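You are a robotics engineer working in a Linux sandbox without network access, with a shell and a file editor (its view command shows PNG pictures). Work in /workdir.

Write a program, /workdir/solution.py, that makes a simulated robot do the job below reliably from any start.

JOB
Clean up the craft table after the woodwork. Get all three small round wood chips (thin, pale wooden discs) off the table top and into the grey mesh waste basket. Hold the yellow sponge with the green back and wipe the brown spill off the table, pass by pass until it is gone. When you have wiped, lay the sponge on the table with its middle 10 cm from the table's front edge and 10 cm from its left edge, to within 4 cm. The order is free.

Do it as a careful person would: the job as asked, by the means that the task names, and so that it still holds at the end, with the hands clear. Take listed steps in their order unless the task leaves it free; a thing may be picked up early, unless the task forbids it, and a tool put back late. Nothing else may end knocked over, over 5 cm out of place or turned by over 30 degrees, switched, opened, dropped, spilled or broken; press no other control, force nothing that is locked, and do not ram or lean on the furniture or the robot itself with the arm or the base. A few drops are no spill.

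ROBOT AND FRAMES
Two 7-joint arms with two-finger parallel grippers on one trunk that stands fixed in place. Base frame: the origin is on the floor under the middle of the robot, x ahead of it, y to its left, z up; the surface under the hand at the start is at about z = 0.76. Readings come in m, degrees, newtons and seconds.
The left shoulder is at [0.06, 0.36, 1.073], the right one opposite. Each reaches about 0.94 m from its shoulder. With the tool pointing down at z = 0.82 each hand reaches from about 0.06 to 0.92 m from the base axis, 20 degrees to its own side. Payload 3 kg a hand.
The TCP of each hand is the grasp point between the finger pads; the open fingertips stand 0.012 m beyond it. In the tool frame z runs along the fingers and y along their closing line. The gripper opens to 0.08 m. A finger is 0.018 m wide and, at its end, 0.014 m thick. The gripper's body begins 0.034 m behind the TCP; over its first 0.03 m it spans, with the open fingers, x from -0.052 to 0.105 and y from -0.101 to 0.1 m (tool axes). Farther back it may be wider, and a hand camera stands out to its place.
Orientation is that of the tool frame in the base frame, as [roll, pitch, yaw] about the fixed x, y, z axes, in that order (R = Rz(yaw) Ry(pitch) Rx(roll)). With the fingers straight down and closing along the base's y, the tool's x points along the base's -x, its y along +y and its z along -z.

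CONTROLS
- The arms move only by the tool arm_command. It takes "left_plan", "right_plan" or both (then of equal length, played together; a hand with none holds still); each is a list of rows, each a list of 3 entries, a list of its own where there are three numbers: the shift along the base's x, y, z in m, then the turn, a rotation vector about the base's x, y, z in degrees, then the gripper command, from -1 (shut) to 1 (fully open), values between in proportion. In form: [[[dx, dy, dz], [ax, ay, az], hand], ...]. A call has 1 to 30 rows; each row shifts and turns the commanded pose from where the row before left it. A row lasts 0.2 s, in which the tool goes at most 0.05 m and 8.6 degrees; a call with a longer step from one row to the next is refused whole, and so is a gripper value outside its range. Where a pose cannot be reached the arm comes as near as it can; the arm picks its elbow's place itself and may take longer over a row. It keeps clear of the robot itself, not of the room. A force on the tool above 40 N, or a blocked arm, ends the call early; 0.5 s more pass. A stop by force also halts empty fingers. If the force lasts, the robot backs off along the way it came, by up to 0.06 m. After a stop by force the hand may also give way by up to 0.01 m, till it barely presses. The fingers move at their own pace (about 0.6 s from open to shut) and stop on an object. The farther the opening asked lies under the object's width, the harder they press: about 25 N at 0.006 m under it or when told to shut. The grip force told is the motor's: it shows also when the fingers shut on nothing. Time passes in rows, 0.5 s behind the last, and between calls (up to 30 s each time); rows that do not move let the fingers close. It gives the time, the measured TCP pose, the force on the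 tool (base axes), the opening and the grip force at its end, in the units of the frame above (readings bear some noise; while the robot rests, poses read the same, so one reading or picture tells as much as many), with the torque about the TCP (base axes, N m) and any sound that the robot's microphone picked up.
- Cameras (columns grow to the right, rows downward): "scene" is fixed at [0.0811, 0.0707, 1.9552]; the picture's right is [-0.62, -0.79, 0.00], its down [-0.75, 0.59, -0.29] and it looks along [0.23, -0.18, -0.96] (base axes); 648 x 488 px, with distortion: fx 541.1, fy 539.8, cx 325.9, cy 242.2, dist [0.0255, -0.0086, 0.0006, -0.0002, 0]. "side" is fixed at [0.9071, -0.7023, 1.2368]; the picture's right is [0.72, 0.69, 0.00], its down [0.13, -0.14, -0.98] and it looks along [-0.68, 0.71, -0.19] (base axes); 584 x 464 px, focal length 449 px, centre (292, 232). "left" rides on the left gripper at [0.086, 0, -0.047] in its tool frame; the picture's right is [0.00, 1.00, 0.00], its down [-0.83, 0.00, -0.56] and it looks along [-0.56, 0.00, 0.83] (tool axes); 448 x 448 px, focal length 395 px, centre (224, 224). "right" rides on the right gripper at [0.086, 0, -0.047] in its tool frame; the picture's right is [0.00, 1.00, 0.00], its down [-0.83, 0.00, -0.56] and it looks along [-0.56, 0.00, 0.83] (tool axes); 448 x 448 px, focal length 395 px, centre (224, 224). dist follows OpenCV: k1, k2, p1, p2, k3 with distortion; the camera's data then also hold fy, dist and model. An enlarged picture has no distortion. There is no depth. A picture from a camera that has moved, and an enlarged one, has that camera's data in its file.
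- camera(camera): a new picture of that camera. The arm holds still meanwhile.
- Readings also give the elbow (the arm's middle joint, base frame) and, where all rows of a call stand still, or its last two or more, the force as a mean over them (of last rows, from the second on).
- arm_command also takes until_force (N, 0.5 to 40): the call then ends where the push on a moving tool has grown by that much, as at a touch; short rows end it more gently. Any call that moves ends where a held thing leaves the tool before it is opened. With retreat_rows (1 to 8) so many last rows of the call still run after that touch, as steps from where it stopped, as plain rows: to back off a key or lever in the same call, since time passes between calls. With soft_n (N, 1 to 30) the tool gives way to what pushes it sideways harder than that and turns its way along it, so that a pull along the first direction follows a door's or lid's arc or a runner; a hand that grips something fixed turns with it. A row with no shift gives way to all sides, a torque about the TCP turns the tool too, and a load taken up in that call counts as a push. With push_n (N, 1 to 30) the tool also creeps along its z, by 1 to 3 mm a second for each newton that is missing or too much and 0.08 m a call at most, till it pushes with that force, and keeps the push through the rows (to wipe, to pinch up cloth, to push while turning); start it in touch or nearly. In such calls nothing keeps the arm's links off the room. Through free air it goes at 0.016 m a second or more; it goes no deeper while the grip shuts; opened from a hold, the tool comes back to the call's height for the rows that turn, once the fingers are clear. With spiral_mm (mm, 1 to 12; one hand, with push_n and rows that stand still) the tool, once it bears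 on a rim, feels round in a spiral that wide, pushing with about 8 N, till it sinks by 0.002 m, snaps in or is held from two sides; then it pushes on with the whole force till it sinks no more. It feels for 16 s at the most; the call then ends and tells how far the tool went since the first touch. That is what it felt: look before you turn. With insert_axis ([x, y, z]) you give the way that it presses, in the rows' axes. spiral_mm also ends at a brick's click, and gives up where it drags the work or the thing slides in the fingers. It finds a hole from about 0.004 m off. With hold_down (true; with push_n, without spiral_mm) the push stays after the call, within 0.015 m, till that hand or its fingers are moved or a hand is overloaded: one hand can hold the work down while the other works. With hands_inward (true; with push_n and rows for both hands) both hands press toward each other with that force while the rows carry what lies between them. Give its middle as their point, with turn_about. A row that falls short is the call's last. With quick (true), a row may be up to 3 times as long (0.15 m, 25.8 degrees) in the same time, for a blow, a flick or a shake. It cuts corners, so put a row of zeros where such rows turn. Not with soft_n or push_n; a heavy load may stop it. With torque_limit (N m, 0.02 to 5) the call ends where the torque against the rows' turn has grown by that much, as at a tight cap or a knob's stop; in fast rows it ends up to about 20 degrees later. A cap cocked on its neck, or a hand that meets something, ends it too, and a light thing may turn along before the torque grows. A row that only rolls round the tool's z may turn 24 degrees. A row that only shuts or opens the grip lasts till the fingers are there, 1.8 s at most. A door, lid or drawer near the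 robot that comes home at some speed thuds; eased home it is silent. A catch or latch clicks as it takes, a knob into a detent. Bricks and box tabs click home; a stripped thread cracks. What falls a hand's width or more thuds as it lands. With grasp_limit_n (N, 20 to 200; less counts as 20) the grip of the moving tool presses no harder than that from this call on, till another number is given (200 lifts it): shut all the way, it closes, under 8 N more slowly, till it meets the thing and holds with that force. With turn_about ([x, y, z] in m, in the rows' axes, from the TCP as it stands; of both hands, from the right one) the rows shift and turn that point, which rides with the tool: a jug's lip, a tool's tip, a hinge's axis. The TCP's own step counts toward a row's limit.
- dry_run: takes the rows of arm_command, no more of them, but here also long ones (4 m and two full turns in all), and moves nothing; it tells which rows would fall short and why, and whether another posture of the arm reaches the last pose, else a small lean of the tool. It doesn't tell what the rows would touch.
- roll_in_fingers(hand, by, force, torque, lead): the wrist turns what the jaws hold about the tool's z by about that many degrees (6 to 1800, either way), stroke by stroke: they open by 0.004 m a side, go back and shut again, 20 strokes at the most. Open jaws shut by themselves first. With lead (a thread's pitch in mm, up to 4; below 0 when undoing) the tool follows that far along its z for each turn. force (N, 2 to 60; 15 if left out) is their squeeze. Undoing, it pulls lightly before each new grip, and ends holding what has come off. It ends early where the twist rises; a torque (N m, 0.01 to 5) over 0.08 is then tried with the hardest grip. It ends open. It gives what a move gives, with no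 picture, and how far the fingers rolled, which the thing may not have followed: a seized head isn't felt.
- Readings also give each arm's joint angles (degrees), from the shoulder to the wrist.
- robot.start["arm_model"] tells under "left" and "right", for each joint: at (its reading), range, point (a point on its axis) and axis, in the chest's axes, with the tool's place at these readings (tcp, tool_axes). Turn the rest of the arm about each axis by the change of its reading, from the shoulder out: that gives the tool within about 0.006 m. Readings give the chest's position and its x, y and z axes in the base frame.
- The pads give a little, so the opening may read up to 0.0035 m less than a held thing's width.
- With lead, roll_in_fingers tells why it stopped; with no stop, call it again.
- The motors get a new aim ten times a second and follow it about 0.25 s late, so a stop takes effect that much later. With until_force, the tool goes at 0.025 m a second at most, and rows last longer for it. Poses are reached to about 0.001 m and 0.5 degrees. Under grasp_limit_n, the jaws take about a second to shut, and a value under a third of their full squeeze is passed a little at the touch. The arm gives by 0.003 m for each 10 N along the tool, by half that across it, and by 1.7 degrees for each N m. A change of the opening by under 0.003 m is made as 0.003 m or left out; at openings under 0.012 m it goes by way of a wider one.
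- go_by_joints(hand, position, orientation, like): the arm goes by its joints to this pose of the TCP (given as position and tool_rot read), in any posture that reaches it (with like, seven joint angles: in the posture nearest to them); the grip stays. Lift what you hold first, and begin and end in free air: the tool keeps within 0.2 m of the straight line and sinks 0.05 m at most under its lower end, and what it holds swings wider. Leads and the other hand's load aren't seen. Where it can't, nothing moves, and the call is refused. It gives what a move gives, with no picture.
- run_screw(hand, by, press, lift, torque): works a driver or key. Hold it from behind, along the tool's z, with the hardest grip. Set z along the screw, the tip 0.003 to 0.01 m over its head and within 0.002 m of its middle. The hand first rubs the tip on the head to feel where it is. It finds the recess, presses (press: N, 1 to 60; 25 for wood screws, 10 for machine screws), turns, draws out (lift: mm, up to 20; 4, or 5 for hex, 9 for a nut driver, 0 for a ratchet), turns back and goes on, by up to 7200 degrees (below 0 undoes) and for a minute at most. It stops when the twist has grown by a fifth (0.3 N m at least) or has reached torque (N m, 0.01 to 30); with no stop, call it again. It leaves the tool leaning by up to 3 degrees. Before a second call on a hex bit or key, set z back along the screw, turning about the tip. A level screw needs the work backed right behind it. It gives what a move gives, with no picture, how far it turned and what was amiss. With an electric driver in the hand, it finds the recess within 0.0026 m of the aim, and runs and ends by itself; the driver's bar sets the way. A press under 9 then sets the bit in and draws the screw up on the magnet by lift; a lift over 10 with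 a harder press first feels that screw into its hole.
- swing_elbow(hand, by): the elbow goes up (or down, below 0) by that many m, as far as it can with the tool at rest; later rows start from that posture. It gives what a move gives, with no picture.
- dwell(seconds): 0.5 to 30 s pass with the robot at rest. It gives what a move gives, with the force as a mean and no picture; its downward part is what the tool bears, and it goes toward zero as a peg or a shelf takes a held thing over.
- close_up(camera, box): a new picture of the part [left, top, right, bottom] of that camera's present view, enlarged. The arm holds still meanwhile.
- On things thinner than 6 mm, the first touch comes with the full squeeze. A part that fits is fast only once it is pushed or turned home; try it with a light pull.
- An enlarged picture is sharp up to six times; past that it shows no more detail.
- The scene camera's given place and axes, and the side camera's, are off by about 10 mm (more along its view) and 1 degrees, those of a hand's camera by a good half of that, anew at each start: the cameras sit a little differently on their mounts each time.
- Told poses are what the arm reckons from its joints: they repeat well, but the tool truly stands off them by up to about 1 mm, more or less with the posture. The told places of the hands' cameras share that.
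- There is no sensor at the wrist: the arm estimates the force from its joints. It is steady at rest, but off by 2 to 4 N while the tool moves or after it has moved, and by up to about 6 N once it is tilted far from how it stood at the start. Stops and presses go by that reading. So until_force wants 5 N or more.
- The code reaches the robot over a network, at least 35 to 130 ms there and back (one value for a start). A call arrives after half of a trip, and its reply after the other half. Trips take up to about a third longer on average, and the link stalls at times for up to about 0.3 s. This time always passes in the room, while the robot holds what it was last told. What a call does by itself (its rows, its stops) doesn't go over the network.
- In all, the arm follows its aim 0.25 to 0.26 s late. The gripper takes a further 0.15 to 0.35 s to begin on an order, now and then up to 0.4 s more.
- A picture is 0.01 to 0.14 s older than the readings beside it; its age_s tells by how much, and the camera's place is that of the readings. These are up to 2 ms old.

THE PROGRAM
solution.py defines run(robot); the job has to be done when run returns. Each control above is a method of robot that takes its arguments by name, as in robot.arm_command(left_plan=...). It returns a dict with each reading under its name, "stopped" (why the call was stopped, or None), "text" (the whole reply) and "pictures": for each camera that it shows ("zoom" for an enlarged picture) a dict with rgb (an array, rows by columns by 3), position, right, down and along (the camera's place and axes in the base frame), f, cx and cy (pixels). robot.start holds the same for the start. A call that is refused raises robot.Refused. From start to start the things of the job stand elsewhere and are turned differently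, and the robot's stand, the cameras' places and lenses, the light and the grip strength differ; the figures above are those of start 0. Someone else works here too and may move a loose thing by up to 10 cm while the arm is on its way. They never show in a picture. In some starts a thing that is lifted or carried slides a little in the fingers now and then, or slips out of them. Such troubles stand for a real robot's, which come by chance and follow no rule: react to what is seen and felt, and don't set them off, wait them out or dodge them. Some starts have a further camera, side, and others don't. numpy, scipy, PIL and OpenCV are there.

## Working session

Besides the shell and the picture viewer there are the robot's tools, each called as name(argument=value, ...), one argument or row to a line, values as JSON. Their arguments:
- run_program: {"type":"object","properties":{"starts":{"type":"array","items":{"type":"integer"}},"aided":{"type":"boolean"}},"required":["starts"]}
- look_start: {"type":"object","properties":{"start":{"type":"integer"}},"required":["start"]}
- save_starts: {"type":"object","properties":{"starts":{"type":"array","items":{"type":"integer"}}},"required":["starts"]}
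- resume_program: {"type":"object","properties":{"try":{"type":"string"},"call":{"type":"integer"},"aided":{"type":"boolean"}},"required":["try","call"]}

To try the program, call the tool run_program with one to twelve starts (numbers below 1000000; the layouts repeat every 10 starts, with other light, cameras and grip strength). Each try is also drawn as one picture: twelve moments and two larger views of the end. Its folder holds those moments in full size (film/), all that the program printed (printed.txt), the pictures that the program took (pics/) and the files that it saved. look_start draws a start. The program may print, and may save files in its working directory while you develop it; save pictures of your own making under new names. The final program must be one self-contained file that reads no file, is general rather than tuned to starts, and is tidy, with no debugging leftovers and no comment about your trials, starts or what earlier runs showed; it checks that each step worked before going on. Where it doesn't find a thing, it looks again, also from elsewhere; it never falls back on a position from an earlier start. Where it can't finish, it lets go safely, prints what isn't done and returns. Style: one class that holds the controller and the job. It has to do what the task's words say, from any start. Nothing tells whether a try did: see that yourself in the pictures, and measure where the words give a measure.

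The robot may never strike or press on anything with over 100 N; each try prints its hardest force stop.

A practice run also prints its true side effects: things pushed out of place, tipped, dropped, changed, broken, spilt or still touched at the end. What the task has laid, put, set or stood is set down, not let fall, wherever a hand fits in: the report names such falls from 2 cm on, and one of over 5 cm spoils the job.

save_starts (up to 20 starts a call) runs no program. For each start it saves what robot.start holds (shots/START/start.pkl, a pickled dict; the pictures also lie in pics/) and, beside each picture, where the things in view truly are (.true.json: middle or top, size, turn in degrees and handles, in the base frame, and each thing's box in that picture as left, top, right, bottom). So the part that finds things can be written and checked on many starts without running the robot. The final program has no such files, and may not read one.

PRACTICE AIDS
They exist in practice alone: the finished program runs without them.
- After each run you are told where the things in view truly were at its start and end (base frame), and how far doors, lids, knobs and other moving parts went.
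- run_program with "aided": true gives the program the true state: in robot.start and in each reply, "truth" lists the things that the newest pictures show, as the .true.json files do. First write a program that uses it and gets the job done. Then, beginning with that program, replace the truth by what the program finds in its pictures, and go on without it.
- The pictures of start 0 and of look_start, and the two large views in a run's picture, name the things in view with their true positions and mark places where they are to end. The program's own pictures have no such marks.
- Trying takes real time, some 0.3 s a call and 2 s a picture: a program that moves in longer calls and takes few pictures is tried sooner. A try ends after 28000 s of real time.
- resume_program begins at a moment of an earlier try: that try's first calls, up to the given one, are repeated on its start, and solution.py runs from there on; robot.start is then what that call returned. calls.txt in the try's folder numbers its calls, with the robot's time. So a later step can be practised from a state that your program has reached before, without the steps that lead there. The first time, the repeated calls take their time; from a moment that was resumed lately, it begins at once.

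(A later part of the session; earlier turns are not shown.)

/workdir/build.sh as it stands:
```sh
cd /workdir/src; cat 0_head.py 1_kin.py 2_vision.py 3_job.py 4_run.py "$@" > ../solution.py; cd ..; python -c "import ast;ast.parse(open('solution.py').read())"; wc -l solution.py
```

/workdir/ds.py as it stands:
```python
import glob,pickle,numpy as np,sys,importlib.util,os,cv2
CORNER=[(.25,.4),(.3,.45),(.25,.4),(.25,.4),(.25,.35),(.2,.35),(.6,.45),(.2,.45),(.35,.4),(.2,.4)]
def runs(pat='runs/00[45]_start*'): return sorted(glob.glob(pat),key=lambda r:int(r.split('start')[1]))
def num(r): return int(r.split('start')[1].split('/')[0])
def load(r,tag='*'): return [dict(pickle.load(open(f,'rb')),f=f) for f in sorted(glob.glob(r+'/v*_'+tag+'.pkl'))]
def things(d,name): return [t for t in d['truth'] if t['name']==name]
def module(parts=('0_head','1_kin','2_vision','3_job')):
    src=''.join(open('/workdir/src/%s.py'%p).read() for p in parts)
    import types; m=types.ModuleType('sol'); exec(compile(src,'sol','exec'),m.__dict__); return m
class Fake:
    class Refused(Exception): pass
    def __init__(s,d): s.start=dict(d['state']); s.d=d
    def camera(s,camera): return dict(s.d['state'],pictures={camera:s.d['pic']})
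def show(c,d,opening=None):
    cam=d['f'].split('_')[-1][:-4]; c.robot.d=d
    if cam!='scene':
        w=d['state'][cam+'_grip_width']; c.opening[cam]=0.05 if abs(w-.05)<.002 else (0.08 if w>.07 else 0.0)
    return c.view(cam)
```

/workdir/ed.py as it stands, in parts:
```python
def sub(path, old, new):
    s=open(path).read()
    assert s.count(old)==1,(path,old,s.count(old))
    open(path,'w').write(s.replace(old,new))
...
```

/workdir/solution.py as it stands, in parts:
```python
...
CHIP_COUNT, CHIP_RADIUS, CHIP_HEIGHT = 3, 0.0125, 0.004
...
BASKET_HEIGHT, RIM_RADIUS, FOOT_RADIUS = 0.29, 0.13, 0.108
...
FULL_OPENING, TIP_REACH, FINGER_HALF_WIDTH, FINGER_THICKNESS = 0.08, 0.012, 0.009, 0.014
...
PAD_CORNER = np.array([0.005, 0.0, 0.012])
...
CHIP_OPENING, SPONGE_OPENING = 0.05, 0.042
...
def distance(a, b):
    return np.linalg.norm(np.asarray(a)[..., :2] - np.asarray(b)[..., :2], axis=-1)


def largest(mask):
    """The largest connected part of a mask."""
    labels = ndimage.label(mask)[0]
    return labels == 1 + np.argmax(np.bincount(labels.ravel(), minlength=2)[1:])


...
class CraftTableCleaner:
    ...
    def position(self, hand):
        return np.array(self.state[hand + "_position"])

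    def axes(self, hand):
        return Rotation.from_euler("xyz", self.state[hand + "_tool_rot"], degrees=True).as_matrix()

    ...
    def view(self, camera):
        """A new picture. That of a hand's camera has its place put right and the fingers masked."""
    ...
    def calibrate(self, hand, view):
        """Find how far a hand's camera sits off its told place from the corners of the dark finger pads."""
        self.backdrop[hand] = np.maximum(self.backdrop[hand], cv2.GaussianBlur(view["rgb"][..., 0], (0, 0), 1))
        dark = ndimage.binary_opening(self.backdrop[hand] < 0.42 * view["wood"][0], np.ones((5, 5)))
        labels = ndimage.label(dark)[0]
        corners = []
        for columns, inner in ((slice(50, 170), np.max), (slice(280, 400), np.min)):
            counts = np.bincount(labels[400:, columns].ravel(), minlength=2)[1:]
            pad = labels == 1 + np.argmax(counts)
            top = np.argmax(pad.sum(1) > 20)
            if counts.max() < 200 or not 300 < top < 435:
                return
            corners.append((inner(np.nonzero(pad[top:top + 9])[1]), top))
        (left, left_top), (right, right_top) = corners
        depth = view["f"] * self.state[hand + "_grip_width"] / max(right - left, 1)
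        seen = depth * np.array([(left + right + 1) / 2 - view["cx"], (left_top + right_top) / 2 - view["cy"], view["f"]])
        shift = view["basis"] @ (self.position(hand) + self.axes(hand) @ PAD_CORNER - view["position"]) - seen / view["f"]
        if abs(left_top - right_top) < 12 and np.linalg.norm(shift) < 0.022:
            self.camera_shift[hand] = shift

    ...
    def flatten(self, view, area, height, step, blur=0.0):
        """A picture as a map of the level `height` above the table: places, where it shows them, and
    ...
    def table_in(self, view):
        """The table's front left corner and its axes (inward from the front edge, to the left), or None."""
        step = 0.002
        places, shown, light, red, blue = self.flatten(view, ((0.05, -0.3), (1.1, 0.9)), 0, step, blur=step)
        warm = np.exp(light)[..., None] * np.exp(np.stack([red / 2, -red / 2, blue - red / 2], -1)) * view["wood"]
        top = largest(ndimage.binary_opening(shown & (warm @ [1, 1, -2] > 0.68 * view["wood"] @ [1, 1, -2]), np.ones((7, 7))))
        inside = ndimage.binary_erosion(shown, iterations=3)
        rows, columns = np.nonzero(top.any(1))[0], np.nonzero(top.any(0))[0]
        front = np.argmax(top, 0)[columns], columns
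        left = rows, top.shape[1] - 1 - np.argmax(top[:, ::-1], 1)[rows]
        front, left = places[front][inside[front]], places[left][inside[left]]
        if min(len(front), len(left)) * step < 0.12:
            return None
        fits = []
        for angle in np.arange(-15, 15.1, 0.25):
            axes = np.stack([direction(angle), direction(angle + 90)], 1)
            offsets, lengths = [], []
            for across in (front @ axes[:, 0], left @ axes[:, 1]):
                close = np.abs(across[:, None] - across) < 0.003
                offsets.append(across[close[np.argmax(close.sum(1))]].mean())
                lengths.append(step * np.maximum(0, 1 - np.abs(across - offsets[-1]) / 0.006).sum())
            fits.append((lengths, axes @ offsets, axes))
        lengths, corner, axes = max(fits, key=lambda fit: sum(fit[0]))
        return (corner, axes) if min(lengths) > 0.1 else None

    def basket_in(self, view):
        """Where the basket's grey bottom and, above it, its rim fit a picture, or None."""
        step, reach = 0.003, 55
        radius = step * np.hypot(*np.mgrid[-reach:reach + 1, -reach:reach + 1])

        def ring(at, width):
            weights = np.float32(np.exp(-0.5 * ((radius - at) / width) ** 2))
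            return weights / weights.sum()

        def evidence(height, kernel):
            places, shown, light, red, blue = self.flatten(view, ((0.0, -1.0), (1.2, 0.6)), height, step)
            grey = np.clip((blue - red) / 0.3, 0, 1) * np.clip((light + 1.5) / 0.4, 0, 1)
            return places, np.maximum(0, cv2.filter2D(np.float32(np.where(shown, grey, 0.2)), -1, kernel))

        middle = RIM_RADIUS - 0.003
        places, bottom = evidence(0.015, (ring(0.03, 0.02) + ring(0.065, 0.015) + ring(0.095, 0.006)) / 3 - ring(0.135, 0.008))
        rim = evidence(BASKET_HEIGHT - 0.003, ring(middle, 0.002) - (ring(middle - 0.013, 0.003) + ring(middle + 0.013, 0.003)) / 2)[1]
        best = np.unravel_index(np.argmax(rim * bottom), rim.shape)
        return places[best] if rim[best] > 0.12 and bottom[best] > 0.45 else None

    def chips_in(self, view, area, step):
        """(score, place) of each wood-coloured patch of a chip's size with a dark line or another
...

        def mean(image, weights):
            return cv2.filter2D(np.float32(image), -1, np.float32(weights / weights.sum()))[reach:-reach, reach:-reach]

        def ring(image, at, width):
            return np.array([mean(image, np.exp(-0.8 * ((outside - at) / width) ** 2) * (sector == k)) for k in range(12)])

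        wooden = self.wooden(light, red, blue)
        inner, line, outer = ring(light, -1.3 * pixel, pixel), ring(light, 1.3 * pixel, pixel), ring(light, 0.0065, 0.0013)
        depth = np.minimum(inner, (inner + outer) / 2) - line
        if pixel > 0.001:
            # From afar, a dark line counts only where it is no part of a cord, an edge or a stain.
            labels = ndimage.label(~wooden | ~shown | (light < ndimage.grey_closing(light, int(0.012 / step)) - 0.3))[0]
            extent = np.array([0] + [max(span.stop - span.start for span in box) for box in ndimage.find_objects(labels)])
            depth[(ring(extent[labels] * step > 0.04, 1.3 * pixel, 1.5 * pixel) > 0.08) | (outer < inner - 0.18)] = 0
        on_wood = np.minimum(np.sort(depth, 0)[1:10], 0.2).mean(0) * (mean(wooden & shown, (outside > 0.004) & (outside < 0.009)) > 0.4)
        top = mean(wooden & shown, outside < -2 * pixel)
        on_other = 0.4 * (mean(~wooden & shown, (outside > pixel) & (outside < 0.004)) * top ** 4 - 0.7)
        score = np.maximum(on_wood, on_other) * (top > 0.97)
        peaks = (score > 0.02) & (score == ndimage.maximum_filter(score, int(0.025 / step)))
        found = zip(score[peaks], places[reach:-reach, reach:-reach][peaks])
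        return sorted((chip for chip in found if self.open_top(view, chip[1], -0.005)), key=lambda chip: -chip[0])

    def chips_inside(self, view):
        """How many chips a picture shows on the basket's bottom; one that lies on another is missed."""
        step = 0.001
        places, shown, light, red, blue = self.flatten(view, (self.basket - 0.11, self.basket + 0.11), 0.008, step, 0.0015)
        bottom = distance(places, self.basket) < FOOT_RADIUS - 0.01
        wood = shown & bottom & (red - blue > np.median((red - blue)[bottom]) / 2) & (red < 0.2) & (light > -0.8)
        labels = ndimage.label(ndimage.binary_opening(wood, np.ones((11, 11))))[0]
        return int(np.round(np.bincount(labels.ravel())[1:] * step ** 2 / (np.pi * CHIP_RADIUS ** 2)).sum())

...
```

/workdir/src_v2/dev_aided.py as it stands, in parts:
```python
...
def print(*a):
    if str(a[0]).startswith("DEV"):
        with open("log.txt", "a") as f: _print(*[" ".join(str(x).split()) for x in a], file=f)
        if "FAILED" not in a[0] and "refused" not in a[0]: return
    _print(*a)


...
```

```bash
cd /workdir; head -c 29000 src/3_job.py
```

```text
    # ---------------------------------------------------------------- looking around

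    def on_table(self, from_front, from_left):
        """Base x, y of the point that far from the table's front and left edges."""
        return self.corner + np.stack([from_front, np.negative(from_left)], -1) @ self.table_axes.T

    def from_edges(self, points):
        """How far points lie from the table's front edge and from its left edge."""
        return (points[..., :2] - self.corner) @ self.table_axes * [1, -1]

    def overhead(self, hand, point):
        """The place at travel height nearest to above `point` that is in easy reach."""
        shoulder = self.shoulder(hand)[:2]
        span = np.clip(distance(point, shoulder), 0.38, 0.62)
        return at_height(shoulder + span * direction(bearing(point - shoulder)), self.table_z + TRAVEL_HEIGHT)

    def look_at(self, hand, point, height=0.5, slant=15, heading=None):
        """Bring the hand's camera `height` above the table, aimed at `point`, and take a picture."""
        self.park(OTHER[hand])
        if heading is None:
            heading = bearing(point - self.shoulder(hand)[:2])
        slants, turns, heights = choices(range(0, 56, 5), (0, -20, 20, -45, 45, -90, 90), (height, 0.46))
        axes = attitude(heading + turns, slants - CAMERA_SLANT)
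        back = (heights * np.tan(np.radians(slants - 4)))[:, None] * direction(heading + turns)
        positions = at_height(point - back, self.table_z + heights) - axes @ CAMERA_PLACE
        joints, margin = self.posture(hand, positions, axes)
        cost = np.abs(slants - slant) + np.abs(turns) / 3 + 50 * np.abs(heights - height)
        crowded = SIDE[hand] * (positions[:, 1] - self.position(OTHER[hand])[1]) < 0.35
        cost[(margin < 0.03) | crowded | (positions[:, 2] < self.table_z + TRAVEL_HEIGHT - 0.02)] = np.inf
        best = np.argmin(cost)
        if np.isfinite(cost[best]):
            self.travel(hand, positions[best], axes[best], joints[best])
        return self.view(hand)

    def park(self, hand):
        """Put the idle hand high up on its own side, its camera on the basket."""
        side = SIDE[hand]
        target = np.array([0.45, -0.3]) if self.basket is None else self.basket
        aside = max(PARKING[hand], side * target[1] + 0.3)
        position = np.array([np.clip(target[0] - 0.12, 0.36, 0.58), side * aside, self.table_z + 0.6])
        slant = np.degrees(np.arctan2(distance(target, position) + 0.08, 0.65 - 0.6 * BASKET_HEIGHT))
        axes = attitude(bearing(target - position[:2]), slant - 3 - CAMERA_SLANT)
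        if np.linalg.norm(position - self.position(hand)) > 0.03 or np.abs(axes - self.axes(hand)).max() > 0.1:
            self.travel(hand, position, axes, self.posture(hand, position[None], axes[None])[0][0])

    def survey(self):
        """Pictures of the table top from one place after another; notes the clutter that they show."""
        ahead = bearing(self.table_axes[:, 0])
        looks = [("left", self.on_table(0.17, 0.2), 15, ahead), ("left", self.on_table(0.17, 0.48), 20, None),
                 ("left", self.on_table(0.27, 0.3), 5, ahead)]
        looks += [("left" if way > 0 else "right", self.basket + 0.24 * direction(ahead + way), 5, None)
                  for way in (90, 30, -30, -90)]
        clutter = []
        for hand, point, slant, heading in looks:
            view = self.look_at(hand, point, 0.5, slant, heading)
            clutter.append(self.clutter_in(view))
            self.clutter = np.concatenate(clutter)
            yield view

    def find_table(self):
        """Find the table's front left corner, then measure it again from above it."""
        for point in ((0.42, 0.22), (0.68, 0.25), (0.45, 0.5), (0.45, 0.0)):
            rough = self.table_in(self.look_at("left", np.array(point), 0.62, 8, 0))
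            if rough:
                above = rough[0] + rough[1] @ [0.15, -0.15]
                fine = self.table_in(self.look_at("left", above, 0.5, 10, bearing(rough[1][:, 0])))
                if fine and distance(fine[0], rough[0]) < 0.04:
                    self.corner, self.table_axes = fine
                    return
        raise RuntimeError("the table's edges are not seen")

    def sight_basket(self, hand):
        """Look for the basket while `hand` is at work. Returns the picture that shows it, or None.
        A picture from afar counts only where it shows a shift larger than its own error."""
        for camera in (OTHER[hand], "scene", hand):
            view = self.view(camera)
            basket = self.basket_in(view)
            if basket is not None:
                close = camera in SIDE and distance(basket, view["position"]) < 0.65
                if close or self.basket is None or distance(basket, self.basket) > 0.045:
                    self.basket = basket
                return view
        return None

    def basket_moved(self, hand):
        before = self.basket
        self.sight_basket(hand)
        return distance(before, self.basket) > 0.018

    def find_basket(self):
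        """Look for the basket with the right arm out of the way. Returns the picture that shows it."""
        self.park("right")
        view = self.sight_basket("left")
        if view is None:
            self.look_at("left", self.on_table(0.15, 0.6), 0.6, 25)
            view = self.sight_basket("left")
        if view is None:
            raise RuntimeError("the basket is not seen")
        return view

    def find_spill(self):
        """Note the points of the spill and of the drops round it."""
        for view in self.survey():
            points, brown = self.stains_in(view)
            if np.sum(brown > 0.5) > 300:
                self.spill = points[distance(points, np.median(points[brown > 0.5], 0)) < SPILL_REACH]
                return

    def find_chip(self):
        """The first chip that shows clearly; else, while one is missing, the best faint one not yet tried."""
        faint = []
        for view in self.survey():
            for score, chip in self.chips_in(view, self.area_under(view), 0.0013):
                failures = sum(distance(chip, place) < 0.02 for place, _ in self.failed_grips)
                if score > 0.03 and failures < 5:
                    return chip
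                if not failures and self.binned < CHIP_COUNT:
                    faint.append((score, chip))
        return max(faint, key=lambda chip: chip[0])[1] if faint else None

    def crowding(self, grasp, axes, opening, clutter):
        """For each pose, how much the open hand is in the way of clutter, or like a grip that has failed."""
        x, y, z = np.einsum("pnj,pjk->kpn", clutter - grasp[:, None], axes)
        body = (x > -0.06) & (x < 0.112) & (np.abs(y) < 0.108) & (z < -0.028)
        fingers = (np.abs(x) < 0.015) & (np.abs(y) < opening / 2 + 0.02) & (z < TIP_REACH + 0.002)
        crowding = np.tanh(np.sum(body | fingers, 1) / 12)
        for place, heading in self.failed_grips:
            crowding += (distance(grasp, place) < 0.025) & (axes[:, :2, 1] @ direction(heading + 90) > 0.92)
        return crowding

    # ---------------------------------------------------------------- chips

    def pinch_pose(self, chip, heading, lean):
        """The pose in which the fingertips stand on the table on both sides of a chip."""
        axes = attitude(heading, lean)
        contact = np.stack(np.broadcast_arrays(np.clip(lean / 4000, -0.005, 0.005), 0, TIP_REACH), -1)
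        height = TIP_REACH * np.cos(np.radians(lean)) + FINGER_HALF_WIDTH * np.abs(np.sin(np.radians(lean)))
        return at_height(chip - np.einsum("...ij,...j", axes, contact)[..., :2], self.table_z + height), axes

    def lift_spot(self, chip):
        """Where a chip is raised: close by, but over bare table, away from the edges and the basket."""
        spots = self.on_table(*choices(np.arange(0.15, 0.26, 0.02), np.arange(0.15, 1.3, 0.02)))
        room = distance(spots[:, None], self.clutter).min(1, initial=0.07)
        return spots[np.argmin(distance(spots, chip) - 2 * room + 5 * np.maximum(0.31 - distance(spots, self.basket), 0))]

    def plan_pinch(self, hand, chip):
        """The most upright way to take a chip that keeps the arm off the basket, or None. A chip at the
        basket's foot is come at from `back` beside it, and the basket gives way by that much at most."""
        outward = bearing(chip - self.basket)
        back = max(0, PINCH_CLEARANCE - distance(chip, self.basket)) * direction(outward)
        azimuth = bearing(chip - self.shoulder(hand)[:2])
        turn, lean, swivel = choices(range(-105, 106, 15), (0, 4, 8, 12, 16, -5, -10, -15, -20, -25), (-30, 0, 30))
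        grasp, axes = self.pinch_pose(chip + back, azimuth + turn, lean)
        joints, margin = self.posture(hand, grasp, axes, swivel)
        crowding = self.crowding(grasp, axes, CHIP_OPENING, self.clutter[distance(self.clutter, chip) < 0.2])
        spread = np.array([FINGER_HALF_WIDTH, CHIP_OPENING / 2 + FINGER_THICKNESS]) @ np.abs(axes[:, :2, :2].transpose(0, 2, 1) @ self.table_axes)
        overhang = np.maximum(spread + 0.004 - self.from_edges(chip), 0).max(1)
        cost = np.abs(lean) + np.abs(turn) / 20 + np.abs(swivel) / 10 + 20 * crowding + 1000 * overhang
        keep = np.argsort(cost + 500 * np.maximum(0.05 - margin, 0))[:150]
        grasp, axes, joints, margin, cost = grasp[keep], axes[keep], joints[keep], margin[keep], cost[keep]
        spot = self.lift_spot(chip)
        hover = grasp - 0.12 * axes[:, :, 2]
        waiting, top = at_height(spot, self.table_z + 0.16), self.overhead(hand, spot)
        entry, margin_in = self.trace(hand, joints, [(hover, axes), (waiting, axes), (top, axes)])
        margin_out = self.trace(hand, joints, [(at_height(spot, self.table_z + 0.06), axes), (top, axes)])[1]
        margin = np.minimum.reduce([margin, margin_in, margin_out])
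        best = np.argmin(cost + 500 * np.maximum(0.05 - margin, 0) + 1000 * (margin < -0.01))
        if margin[best] < -0.01:
            return None
        return {"heading": azimuth + turn[keep[best]], "lean": lean[keep[best]], "back": back, "spot": spot,
                "top": top, "joints": entry[best], "margin": margin[best],
                "way": [(position, axes[best]) for position in (waiting, hover[best], grasp[best])]}

    def plan_raise(self, hand, spot):
        """A pose at travel height, as nearly above `spot` as the hand gets from where it is."""
        lean, inward = choices((0, 15, 30, 45), (0, 0.25, 0.5, 0.75, 1))
        axes = self.axes(hand) @ Rotation.from_euler("y", -lean[:, None], degrees=True).as_matrix()
        above = at_height(spot, self.table_z + TRAVEL_HEIGHT)
        positions = above + inward[:, None] * (self.overhead(hand, spot) - above)
        margin = self.trace(hand, self.joints(hand, len(lean)), [(positions, axes)])[1]
        best = np.argmin(lean + 600 * distance(positions, spot) + 3000 * np.maximum(0.03 - margin, 0))
        return positions[best], axes[best]

    def plan_drop(self, hand, joints=None):
        """A pose just above the basket's mouth that the hand reaches (from `joints`, if given), or None."""
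        spot = self.basket + 0.025 * direction(120.0 * self.binned)
        azimuth = bearing(spot - self.shoulder(hand)[:2])
        lean, short, turn = choices(range(-30, 61, 10), (0, 0.02, 0.04), (0, -30, 30))
        axes = attitude(azimuth + turn, lean)
        height = self.table_z + BASKET_HEIGHT + 0.045 + 0.0009 * np.abs(lean)
        positions = at_height(spot - short[:, None] * direction(azimuth), height)
        if joints is None:
            margin = self.posture(hand, positions, axes)[1]
        else:
            margin = self.trace(hand, np.repeat(joints, len(lean), 0), [(positions, axes)])[1]
        cost = np.where(margin > 0.012, np.abs(lean) + 600 * short + np.abs(turn) / 10, np.inf)
        best = np.argmin(cost)
        return (positions[best], axes[best]) if np.isfinite(cost[best]) else None

    def take_chip(self, hand, chip, plan):
        """Go down on a chip, looking again at each stage, and pinch it. Returns True if it is held."""
        heading, lean, back = plan["heading"], plan["lean"], plan["back"]
        axes = attitude(heading, lean)
        self.park(OTHER[hand])
        self.travel(hand, plan["top"], axes, plan["joints"])
        # The arm may have come in another posture than the one asked for.
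        if self.trace(hand, self.joints(hand), plan["way"])[1][0] < min(plan["margin"], 0.01) - 0.008:
            return False
        self.move(hand, *plan["way"][0])
        for above, allowed in ((0.12, 0.025), (0.04, 0.01)):
            if self.basket_moved(hand):
                return False
            self.move(hand, self.pinch_pose(chip + back, heading, lean)[0] - above * axes[:, 2], axes)
            seen = [(score, place) for score, place in self.chips_in(self.view(hand), (chip - 0.04, chip + 0.04), 0.0005)
                    if score > 0.03 and distance(place, chip) < allowed]
            if not seen:
                return False
            chip = seen[0][1]
        grasp = self.pinch_pose(chip, heading, lean)[0]
        if self.feel(hand, grasp + at_height(back, 0.006), 0.005, force=8):
            return False
        if back.any() and self.feel(hand, grasp + 0.006 * UP, 0.002, force=12):
            return False
        for _ in range(3):
            if not self.feel(hand, grasp - 0.004 * UP, 0.0006) or self.position(hand)[2] < grasp[2] + 0.002:
                break
        else:
            return False
        self.set_opening(hand, 0)
        return self.holding(hand) and self.move(hand, self.position(hand) + 0.012 * UP, step=0.006)

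    def carry_low(self, hand, spot):
        """Carry the held chip just above the table to a spot. Returns False if it slips out."""
        here = self.position(hand)[:2]
        aside = here + (spot - here) * min(1, 0.03 / (distance(spot, here) + 1e-6))
        return (self.move(hand, at_height(aside, self.table_z + 0.055), step=0.02)
                and self.move(hand, at_height(spot, self.table_z + 0.06), step=0.03))

    def carry_to_basket(self, hand, spot):
        """Raise the held chip at a spot and let it go in the basket's mouth. Returns False if it slips out before."""
        if not (self.carry_low(hand, spot) and self.move(hand, *self.plan_raise(hand, spot), step=0.03)):
            return False
        for _ in range(3):
            drop = self.plan_drop(hand, self.joints(hand))
            if drop is None:
                raise RuntimeError("the basket is out of reach")
            if not self.move(hand, *drop, step=0.03):
                return False
            if not self.basket_moved(hand):
                break
        else:
            raise RuntimeError("the basket is not seen at one place")
        self.rows(hand, (0, 0, 0))
        held = self.holding(hand)
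        self.set_opening(hand, CHIP_OPENING)
        return held

    def choose_hand(self, chip):
        """The hand that takes a chip and its plan: if there is one, a hand that also reaches the basket."""
        options = []
        for hand in SIDE:
            plan = self.plan_pinch(hand, chip)
            if plan:
                plan["delivers"] = self.plan_drop(hand) is not None
                if plan["delivers"] and plan["margin"] > 0.02:
                    return hand, plan
                options.append((hand, plan))
        return max(options, key=lambda option: (option[1]["delivers"], option[1]["margin"]), default=(None, None))

    def bin_chip(self, chip):
        """Take one chip to the basket and see whether it has arrived, or take it within the other hand's reach."""
        inside = self.chips_inside(self.find_basket())
        hand, plan = self.choose_hand(chip)
        self.failed_grips.append((chip, plan["heading"] if plan else 0))
        if not (plan and self.take_chip(hand, chip, plan)):
            return
        self.failed_grips.pop()
        if not plan["delivers"]:
            self.carry_low(hand, self.lift_spot(self.on_table(0.15, self.corner[1])))
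        elif self.carry_to_basket(hand, plan["spot"]):
            self.binned += 1
        else:
            self.let_go(hand)
            self.binned += self.chips_inside(self.find_basket()) > inside

    def clear_chips(self):
        """Bin chips until all are seen in the basket or none is seen on the table."""
        self.set_opening("left", CHIP_OPENING)
        for _ in range(5 * CHIP_COUNT):
            if self.binned >= CHIP_COUNT and self.chips_inside(self.find_basket()) >= CHIP_COUNT:
                return
            chip = self.find_chip()
            if chip is None:
                return
            self.attempt(self.bin_chip, chip)

    # ---------------------------------------------------------------- sponge and spill

    def lanes(self, stains):
        """Start and end of overlapping passes, parallel to the front edge, that cover the stains."""
        near, left = self.from_edges(stains).min(0)
        far, right = self.from_edges(stains).max(0)
        inset = min(0.015, (far - near) / 2)
        near, far = np.maximum([near + inset, far - inset], 0.04)
        count = int(np.ceil((far - near) / LANE_STEP - 0.01)) + 1
        return [(self.on_table(x, max(left - SPONGE_WIDTH / 2 - 0.04, 0.035)), self.on_table(x, right + 0.03))
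                for x in np.linspace(far, near, count)]

    def plan_work(self, spots):
        """The heading and the least lean with which the left hand works at all these spots."""
        lean, turn = choices(range(-30, 25, 6), (0, -15, 15, -35, -60))
        heading = bearing(self.table_axes[:, 0]) + turn
        margin = np.full(len(lean), 0.1)
        for spot, above in itertools.product(spots, (0, 0.03)):
            position = np.tile(at_height(spot, self.table_z + SPONGE_GRIP_HEIGHT + above), (len(lean), 1))
            joints, room = self.posture("left", position, attitude(heading, lean))
            margin = np.minimum(margin, np.where(joints[:, 3] < 169, room, -1))
        best = np.argmin(np.abs(lean) + np.abs(turn) + 3000 * np.maximum(0.015 - margin, 0))
        return heading[best], lean[best]

    def plan_grip(self, sponge, lean, work_heading):
        """The better of the two ways to grip the sponge across its width with this lean."""
        middle, angle = sponge
        heading, swivel = choices((angle, angle + 180), (0, -25, 25))
        axes = attitude(heading, lean)
        grasp = np.tile(at_height(middle, self.table_z + SPONGE_GRIP_HEIGHT), (len(heading), 1))
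        joints, margin = self.posture("left", grasp, axes, swivel)
        top = self.overhead("left", middle)
        entry, margin_in = self.trace("left", joints, [(grasp - 0.13 * axes[:, :, 2], axes), (top, axes)])
        margin = np.minimum(margin, margin_in)
        crowding = self.crowding(grasp, axes, FULL_OPENING, self.clutter[self.clutter[:, 2] > self.table_z + 0.05])
        cost = np.abs(wrapped(heading - work_heading)) / 5 + np.abs(swivel) + 50 * crowding
        best = np.argmin(cost + 3000 * np.maximum(0.02 - margin, 0))
        return {"heading": heading[best], "lean": lean, "top": top, "joints": entry[best], "crowding": crowding[best]}

    def take_sponge(self, sponge, plan):
        """Go down on the sponge, looking again on the way, and lift it. Returns True if it is held."""
        heading, lean = plan["heading"], plan["lean"]
        grasp, axes = at_height(sponge[0], self.table_z + SPONGE_GRIP_HEIGHT), attitude(heading, lean)
        self.park("right")
        self.travel("left", plan["top"], axes, plan["joints"])
        for above, allowed in ((0.13, 0.03), (0.075, 0.01)):
            self.move("left", grasp - above * axes[:, 2], axes)
            seen = self.sponge_in(self.view("left"))
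            if seen is None or distance(seen[0], grasp) > allowed:
                return False
            heading += wrapped(2 * (seen[1] - heading)) / 2
            grasp, axes = at_height(seen[0], grasp[2]), attitude(heading, lean)
        self.move("left", grasp - 0.075 * axes[:, 2], axes)
        if self.feel("left", grasp, 0.005, force=6) and self.position("left")[2] > grasp[2] + 0.004:
            self.failed_grips.append((grasp, heading))
            return False
        self.set_opening("left", SPONGE_OPENING)
        return self.holding("left") and self.move("left", grasp + 0.025 * UP, step=0.015)

    def set_down(self, spot, axes):
        """Carry the sponge low to a spot and lower it onto the table. Returns False if it is lost."""
        rest = at_height(spot, self.table_z + SPONGE_GRIP_HEIGHT)
        if not (self.move("left", at_height(self.position("left"), rest[2] + 0.025), step=0.02)
                and self.move("left", rest + 0.025 * UP, axes, step=0.03)):
            return False
        self.feel("left", rest - 0.008 * UP, 0.003)
        return self.holding("left")

    def wipe(self, axes):
        """Wipe each lane that is left there and back under a steady push. Returns False if the sponge is lost."""
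        while self.lanes_left:
            start, end = self.lanes_left[0]
            if not self.set_down(start, axes):
                return False
            for aim in (end, start):
                self.drive("left", at_height(aim, self.position("left")[2]), self.axes("left"), 0.014,
                           push_n=WIPE_FORCE, insert_axis=[0, 0, -1])
                if not self.holding("left"):
                    return False
            self.lanes_left.pop(0)
        return True

    def use_sponge(self, sponge, goal):
        """Take the sponge, wipe the lanes that are left and lay it at the goal. Where it lies too close
        to other things for the leaning hand, only bring it forward with the hand upright."""
        self.sight_basket("left")
        heading, lean = self.plan_work([sponge[0], goal, *itertools.chain(*self.lanes_left)])
        plan = self.plan_grip(sponge, lean, heading)
        from_front, from_left = self.from_edges(sponge[0])
        if plan["crowding"] > 0.5 and from_front > FREE_DEPTH + 0.02:
            if self.take_sponge(sponge, self.plan_grip(sponge, 0, heading)):
                self.set_down(self.on_table(FREE_DEPTH, from_left), attitude(heading, 0))
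        elif self.take_sponge(sponge, plan) and self.wipe(attitude(heading, lean)):
            self.set_down(goal, attitude(heading, lean))

    def inspect(self, goal):
        """Look whether stains are left and the sponge lies at the goal. Returns the sponge, or None."""
        self.set_opening("left", FULL_OPENING)
        views = self.survey()
        first = next(views)
        if self.spill is not None and not self.lanes_left:
            stains = self.stains_in(first)[0]
            stains = stains[distance(stains, np.median(self.spill, 0)) < SPILL_REACH]
            self.lanes_left = self.lanes(stains) if len(stains) else []
        self.wiped = self.spill is not None and not self.lanes_left
        sponge = next(filter(None, map(self.sponge_in, itertools.chain([first], views))), None)
        self.laid = sponge is not None and distance(sponge[0], goal) < 0.02
        return sponge

    def clear_spill(self):
        goal = self.on_table(SPONGE_INSET, SPONGE_INSET)
        for _ in range(6):
            sponge = self.inspect(goal)
            if sponge is None or (self.laid and not self.lanes_left):
                return
            self.laid = False
            self.attempt(self.use_sponge, sponge, goal)
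        self.inspect(goal)

    # ---------------------------------------------------------------- the whole job

    def let_go(self, hand):
        """Set down what the hand still holds, open it and raise it."""
        sponge = self.opening[hand] == SPONGE_OPENING
        if self.holding(hand):
            here = self.position(hand)
            if here[2] > self.table_z + 0.1:
                self.move(hand, at_height(self.lift_spot(here), here[2]), attitude(self.heading(hand), 0))
                self.move(hand, at_height(self.position(hand), self.table_z + 0.06))
            rest = at_height(self.position(hand), self.table_z + (SPONGE_GRIP_HEIGHT if sponge else TIP_REACH + 0.002))
            if self.position(hand)[2] > rest[2] + 0.002:
                self.feel(hand, rest, 0.003)
        if self.opening[hand] < CHIP_OPENING:
            self.set_opening(hand, FULL_OPENING if sponge else CHIP_OPENING)
        if self.position(hand)[2] < self.table_z + 0.06:
            self.move(hand, self.position(hand) + 0.045 * UP, step=0.02)
        self.rise(hand)

    def attempt(self, action, *arguments):
        """Do an action and then free the hands, also where the arm is stopped or a call is refused."""
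        for step, values in [(action, arguments)] + [(self.let_go, [hand]) for hand in SIDE]:
            try:
                step(*values)
            except (RuntimeError, self.robot.Refused) as trouble:
                print("Interrupted:", trouble)

    def get_bearings(self):
        for hand in SIDE:
            self.set_opening(hand, CHIP_OPENING)
        self.find_table()
        for from_left in (0.45, 0.6, 0.35):
            # The finger pads show best against the table top; each picture adds to the calibration.
            if not self.camera_shift["right"].any():
                self.look_at("right", self.on_table(0.1, from_left), 0.5, 0, bearing(self.table_axes[:, 0]))
        self.find_basket()
        self.find_spill()
        if self.spill is not None:
            self.lanes_left = self.lanes(self.spill)

    def unfinished(self):
        checks = {"%d of the chips not seen to reach the basket" % (CHIP_COUNT - self.binned): self.binned >= CHIP_COUNT,
                  "the spill not found" if self.spill is None else "the spill not wiped away": self.wiped,
                  "the sponge not laid at its place": self.laid}
        return [words for words, done in checks.items() if not done]

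    def work(self):
        """Chips first, so that the sponge sweeps none off the table; a second round takes up what is left."""
        for _ in range(2):
            if self.spill is None:
                self.attempt(self.get_bearings)
            if self.basket is not None:
                self.attempt(self.clear_chips)
                self.attempt(self.clear_spill)
            if not self.unfinished():
                break
        self.attempt(self.park, "left")
        if self.unfinished():
            print("Not done:", "; ".join(self.unfinished()) + ".")
        else:
            print("Done: the chips are in the basket, the spill is gone and the sponge lies at its place.")
```

```bash
cd /workdir; tail -c +29001 src/3_job.py; cat src/4_run.py; cat dev_log.py; cat ev.sh
```

```text
def run(robot):
    CraftTableCleaner(robot).work()
for r in $(ls -d runs/$1_start* | sort -t t -k3 -n); do echo "== $r"; grep -E "RAISED|REFUSED|-> False|-> None|STOP" $r/log.txt | grep -vE "feel .*-> False|as much as was asked" | sed -E 's/\{heading.*\}\)/)/; s/\[\[.*\]\]//' | cut -c1-${2:-170}; donecat: dev_log.py: No such file or directory
```

```bash
cd /workdir; cat src/dev_log.py; cat ed.py; sh build.sh; awk 'length > 120 {print FILENAME": "FNR": "length}' src/[0-4]*.py; python -m pyflakes solution.py 2>&1 | head; cat b8.py
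```

```text
import pickle, functools, time, traceback
def _short(x):
    if isinstance(x, np.ndarray): return str(np.round(x, 3).tolist()) if x.size < 10 else "array%s" % (x.shape,)
    if isinstance(x, (float, np.floating)): return "%.3f" % x
    if isinstance(x, dict): return "view" if "rgb" in x else "{" + ", ".join("%s: %s" % (k, _short(v)) for k, v in x.items()) + "}"
    if isinstance(x, (list, tuple)): return "(" + ", ".join(_short(v) for v in x[:8]) + ")"
    return getattr(x, "__name__", None) or str(x)
def _log(self, *a):
    with open("log.txt", "a") as f: print("%6.1f" % self.state["t"], *a, file=f)
def _wrap(name):
    f = getattr(CraftTableCleaner, name)
    @functools.wraps(f)
    def g(self, *a, **k):
        try: r = f(self, *a, **k)
        except Exception as e:
            _log(self, name, "RAISED", repr(e)[:300]); raise
        _log(self, name, _short(a), "->", _short(r), "| L", _short(self.position("left")), self.state["left_grip_width"], self.state["left_gripper_force"])
        return r
    setattr(CraftTableCleaner, name, g)
for _n in "table_in basket_in chips_in chips_inside sponge_in stains_in find_chip plan_pinch plan_raise choose_hand take_chip carry_low carry_to_basket lanes plan_work plan_grip take_sponge set_down wipe inspect feel".split(): _wrap(_n)
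_call = CraftTableCleaner.call
def _logged_call(self, control, **arguments):
    self.calls = getattr(self, "calls", 0) + 1
    try: r = _call(self, control, **arguments)
    except self.robot.Refused as e:
        _log(self, "REFUSED", self.calls, control, str(e)[:200]); raise
    if r.get("stopped"): _log(self, "STOP", self.calls, control, r["stopped"][:150], r.get("left_wrist_force"), r.get("left_position"))
    if control == "camera":
        cam = arguments["camera"]
        pickle.dump({"pic": r["pictures"][cam], "truth": r.get("truth"), "state": {k: v for k, v in self.state.items() if k not in ("pictures", "truth", "text")}}, open("v%03d_x_%s.pkl" % (self.calls, cam), "wb"))
        _log(self, "picture", self.calls, cam, _short(self.camera_shift.get(cam, np.zeros(3)) * 1000))
    return r
CraftTableCleaner.call = _logged_call
def sub(path, old, new):
    s=open(path).read()
    assert s.count(old)==1,(path,old,s.count(old))
    open(path,'w').write(s.replace(old,new))
def between(path,a,b,new):
    s=open(path).read(); i=s.index(a); j=s.index(b,i)
    open(path,'w').write(s[:i]+new+s[j:])
H,K,V,J=['src/%s.py'%n for n in ('0_head','1_kin','2_vision','3_job')]
968 solution.py
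src/2_vision.py: 36: 122
src/2_vision.py: 37: 122
src/2_vision.py: 103: 126
src/2_vision.py: 138: 127
src/2_vision.py: 139: 135
src/2_vision.py: 157: 123
src/2_vision.py: 160: 123
src/2_vision.py: 165: 122
src/2_vision.py: 167: 136
src/2_vision.py: 178: 123
src/3_job.py: 145: 122
src/3_job.py: 157: 146
src/3_job.py: 215: 121
src/3_job.py: 458: 121
python3.13: No module named pyflakes
import ds,numpy as np,sys
from multiprocessing import Pool
m=ds.module()
TRUE={0:(.354,-.272),1:(.425,-.276),2:(.369,-.284),3:(.4,-.25),4:(.366,-.305),5:(.323,-.466),6:(.717,-.275),7:(.324,-.226),8:(.493,-.333),9:(.312,-.443)}
d=ds.load('runs/010_start50')[0]
def job(a):
    lay,r,ang=a
    c=m.CraftTableCleaner(ds.Fake(d)); c.corner=np.array(ds.CORNER[lay]); c.basket=np.array(TRUE[lay])
    chip=c.basket+r*m.direction(ang)
    if c.from_edges(chip)[0]<0.005: return '    .'
    h,p=c.choose_hand(chip)
    return '   XX' if not p else ' %s%3d'%(h[0].upper() if p['delivers'] else h[0],1000*p['margin'])
if __name__=='__main__':
    A=list(range(-150,151,30))
    with Pool(8) as P:
        for lay in map(int,sys.argv[1:]):
            print('layout',lay,''.join('%5d'%a for a in A))
            for r in (.122,.14,.17,.22):
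                print('  %.3f '%r,''.join(P.map(job,[(lay,r,a) for a in A])))
```

```bash
cd /workdir; cp -r src src_v3; cat > e10.py <<'EOF'
from ed import *
sub(V,'''        seen = depth * np.array([(left + right + 1) / 2 - view["cx"], (left_top + right_top) / 2 - view["cy"], view["f"]])
        shift = view["basis"] @ (self.position(hand) + self.axes(hand) @ PAD_CORNER - view["position"]) - seen / view["f"]
''','''        pixel = np.array([left + right + 1, left_top + right_top]) / 2 - [view["cx"], view["cy"]]
        told = view["basis"] @ (self.position(hand) + self.axes(hand) @ PAD_CORNER - view["position"])
        shift = told - depth * np.append(pixel / view["f"], 1)
''')
sub(V,'''        warm = np.exp(light)[..., None] * np.exp(np.stack([red / 2, -red / 2, blue - red / 2], -1)) * view["wood"]
        top = largest(ndimage.binary_opening(shown & (warm @ [1, 1, -2] > 0.68 * view["wood"] @ [1, 1, -2]), np.ones((7, 7))))
''','''        rgb = np.exp(light)[..., None] * np.exp(np.stack([red / 2, -red / 2, blue - red / 2], -1)) * view["wood"]
        warm = rgb @ [1, 1, -2] > 0.68 * view["wood"] @ [1, 1, -2]
        top = largest(ndimage.binary_opening(shown & warm, np.ones((7, 7))))
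''')
sub(V,'''        middle = RIM_RADIUS - 0.003
        places, bottom = evidence(0.015, (ring(0.03, 0.02) + ring(0.065, 0.015) + ring(0.095, 0.006)) / 3 - ring(0.135, 0.008))
        rim = evidence(BASKET_HEIGHT - 0.003, ring(middle, 0.002) - (ring(middle - 0.013, 0.003) + ring(middle + 0.013, 0.003)) / 2)[1]
''','''        disc = (ring(0.03, 0.02) + ring(0.065, 0.015) + ring(0.095, 0.006)) / 3 - ring(0.135, 0.008)
        wire = RIM_RADIUS - 0.003
        hoop = ring(wire, 0.002) - (ring(wire - 0.013, 0.003) + ring(wire + 0.013, 0.003)) / 2
        places, bottom = evidence(0.015, disc)
        rim = evidence(BASKET_HEIGHT - 0.003, hoop)[1]
''')
sub(V,'''        def mean(image, weights):
            return cv2.filter2D(np.float32(image), -1, np.float32(weights / weights.sum()))[reach:-reach, reach:-reach]

        def ring(image, at, width):
            return np.array([mean(image, np.exp(-0.8 * ((outside - at) / width) ** 2) * (sector == k)) for k in range(12)])

        wooden = self.wooden(light, red, blue)
        inner, line, outer = ring(light, -1.3 * pixel, pixel), ring(light, 1.3 * pixel, pixel), ring(light, 0.0065, 0.0013)
''','''        def mean(image, weights):
            return cv2.filter2D(np.float32(image), -1, np.float32(weights / weights.sum()))[reach:-reach, reach:-reach]

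        def ring(image, at, width):
            weights = np.exp(-0.8 * ((outside - at) / width) ** 2)
            return np.array([mean(image, weights * (sector == k)) for k in range(12)])

        wooden = self.wooden(light, red, blue)
        inner, line = ring(light, -1.3 * pixel, pixel), ring(light, 1.3 * pixel, pixel)
        outer = ring(light, 0.0065, 0.0013)
''')
sub(V,'''            labels = ndimage.label(~wooden | ~shown | (light < ndimage.grey_closing(light, int(0.012 / step)) - 0.3))[0]
            extent = np.array([0] + [max(span.stop - span.start for span in box) for box in ndimage.find_objects(labels)])
            depth[(ring(extent[labels] * step > 0.04, 1.3 * pixel, 1.5 * pixel) > 0.08) | (outer < inner - 0.18)] = 0
        on_wood = np.minimum(np.sort(depth, 0)[1:10], 0.2).mean(0) * (mean(wooden & shown, (outside > 0.004) & (outside < 0.009)) > 0.4)
''','''            dark = light < ndimage.grey_closing(light, int(0.012 / step)) - 0.3
            labels = ndimage.label(~wooden | ~shown | dark)[0]
            extent = np.array([0] + [max(labels[box].shape) for box in ndimage.find_objects(labels)])
            depth[(ring(extent[labels] * step > 0.04, 1.3 * pixel, 1.5 * pixel) > 0.08) | (outer < inner - 0.18)] = 0
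        wood_around = mean(wooden & shown, (outside > 0.004) & (outside < 0.009)) > 0.4
        on_wood = np.minimum(np.sort(depth, 0)[1:10], 0.2).mean(0) * wood_around
''')
sub(V,'''        step = 0.001
        places, shown, light, red, blue = self.flatten(view, (self.basket - 0.11, self.basket + 0.11), 0.008, step, 0.0015)
''','''        step, area = 0.001, (self.basket - 0.11, self.basket + 0.11)
        places, shown, light, red, blue = self.flatten(view, area, 0.008, step, blur=0.0015)
''')
sub(J,'''        return spots[np.argmin(distance(spots, chip) - 2 * room + 5 * np.maximum(0.31 - distance(spots, self.basket), 0))]
''','''        cramped = np.maximum(0.31 - distance(spots, self.basket), 0)
        return spots[np.argmin(distance(spots, chip) - 2 * room + 5 * cramped)]
''')
sub(J,'''        spread = np.array([FINGER_HALF_WIDTH, CHIP_OPENING / 2 + FINGER_THICKNESS]) @ np.abs(axes[:, :2, :2].transpose(0, 2, 1) @ self.table_axes)
''','''        outline = np.array([FINGER_HALF_WIDTH, CHIP_OPENING / 2 + FINGER_THICKNESS])
        spread = outline @ np.abs(axes[:, :2, :2].transpose(0, 2, 1) @ self.table_axes)
''')
sub(J,'''            seen = [(score, place) for score, place in self.chips_in(self.view(hand), (chip - 0.04, chip + 0.04), 0.0005)
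                    if score > 0.03 and distance(place, chip) < allowed]
            if not seen:
                return False
            chip = seen[0][1]
''','''            found = self.chips_in(self.view(hand), (chip - 0.04, chip + 0.04), 0.0005)
            seen = [place for score, place in found if score > 0.03 and distance(place, chip) < allowed]
            if not seen:
                return False
            chip = seen[0]
''')
sub(J,'''        checks = {"%d of the chips not seen to reach the basket" % (CHIP_COUNT - self.binned): self.binned >= CHIP_COUNT,
''','''        missing = CHIP_COUNT - self.binned
        checks = {"%d of the chips not seen to reach the basket" % missing: missing <= 0,
''')
EOF
python e10.py; sh build.sh; awk 'length > 120 {print FILENAME": "FNR": "length}' solution.py; python - <<'EOF'
import re,ast
s=open('/workdir/solution.py').read()
t=ast.parse(s)
names=set()
for n in t.body:
    if isinstance(n,ast.Assign):
        for x in ast.walk(n.targets[0]):
            if isinstance(x,ast.Name): names.add(x.id)
    if isinstance(n,ast.FunctionDef): names.add(n.name)
    if isinstance(n,ast.ClassDef):
        for f in n.body:
            if isinstance(f,ast.FunctionDef): names.add(f.name)
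for n in sorted(names):
    c=len(re.findall(r'\b'+n+r'\b',s))
    if c<2: print('unused',n)
for n in set(re.findall(r'self\.(\w+) =',s)):
    if len(re.findall(r'self\.'+n+r'\b',s))<2: print('field',n)
print([i for i,(a,b) in enumerate(zip(s.split('\n'),s.split('\n')[1:]),1) if a==b==''])
EOF
python b8.py 0 2 5 6
```

```text
979 solution.py
unused __init__
unused run
[42, 48, 52, 56, 60, 65, 69, 75, 80, 265, 976]
layout 0  -150 -120  -90  -60  -30    0   30   60   90  120  150
  0.122      .   XX   XX   XX   XX   XX   XX L  1 L  1 L  0    .
  0.140      .   XX   XX   XX   XX   XX   XX L  1 L  1 L  0    .
  0.170      .   XX   XX   XX   XX   XX   XX L  5 L  6 L -7    .
  0.220      .    . R 32 R 29 R 31 R 19 R 33 L 52 L 56    .    .
layout 2  -150 -120  -90  -60  -30    0   30   60   90  120  150
  0.122     XX   XX   XX   XX   XX   XX   XX L  1 L  1 L  0 L  0
  0.140      .   XX   XX   XX   XX   XX   XX L  1 L  1 L  0    .
  0.170      .   XX   XX   XX   XX   XX R -9 L  5 L  6 L  5    .
  0.220      . R -6 R 30 R 26 R 28 R 14 R 22 L 52 L 56 L 53    .
layout 5  -150 -120  -90  -60  -30    0   30   60   90  120  150
  0.122     XX   XX   XX   XX   XX   XX R -9 L  0 L  1 L  1 L -7
  0.140      .   XX   XX   XX   XX   XX R -7 L  0 L  1 L  1    .
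  0.170      .   XX   XX   XX   XX   XX R -3 L  5 L  6 L  6    .
  0.220      . R 25 R 32 R 26 R 29 R 12 R 34 L 48 L 55 L 48    .
layout 6  -150 -120  -90  -60  -30    0   30   60   90  120  150
  0.122   R -9 R  1   XX   XX   XX   XX   XX   XX L  6 L  1 L -3
  0.140      . R  1   XX   XX   XX   XX   XX   XX L  6 L  1    .
  0.170      . R  6   XX   XX   XX   XX   XX   XX L 11 L  6    .
  0.220      . R  3 R  6   XX   XX   XX   XX   XX L 52 L 37    .
```

```bash
cd /workdir; sh build.sh dev_log.py
```

```text
1014 solution.py
```

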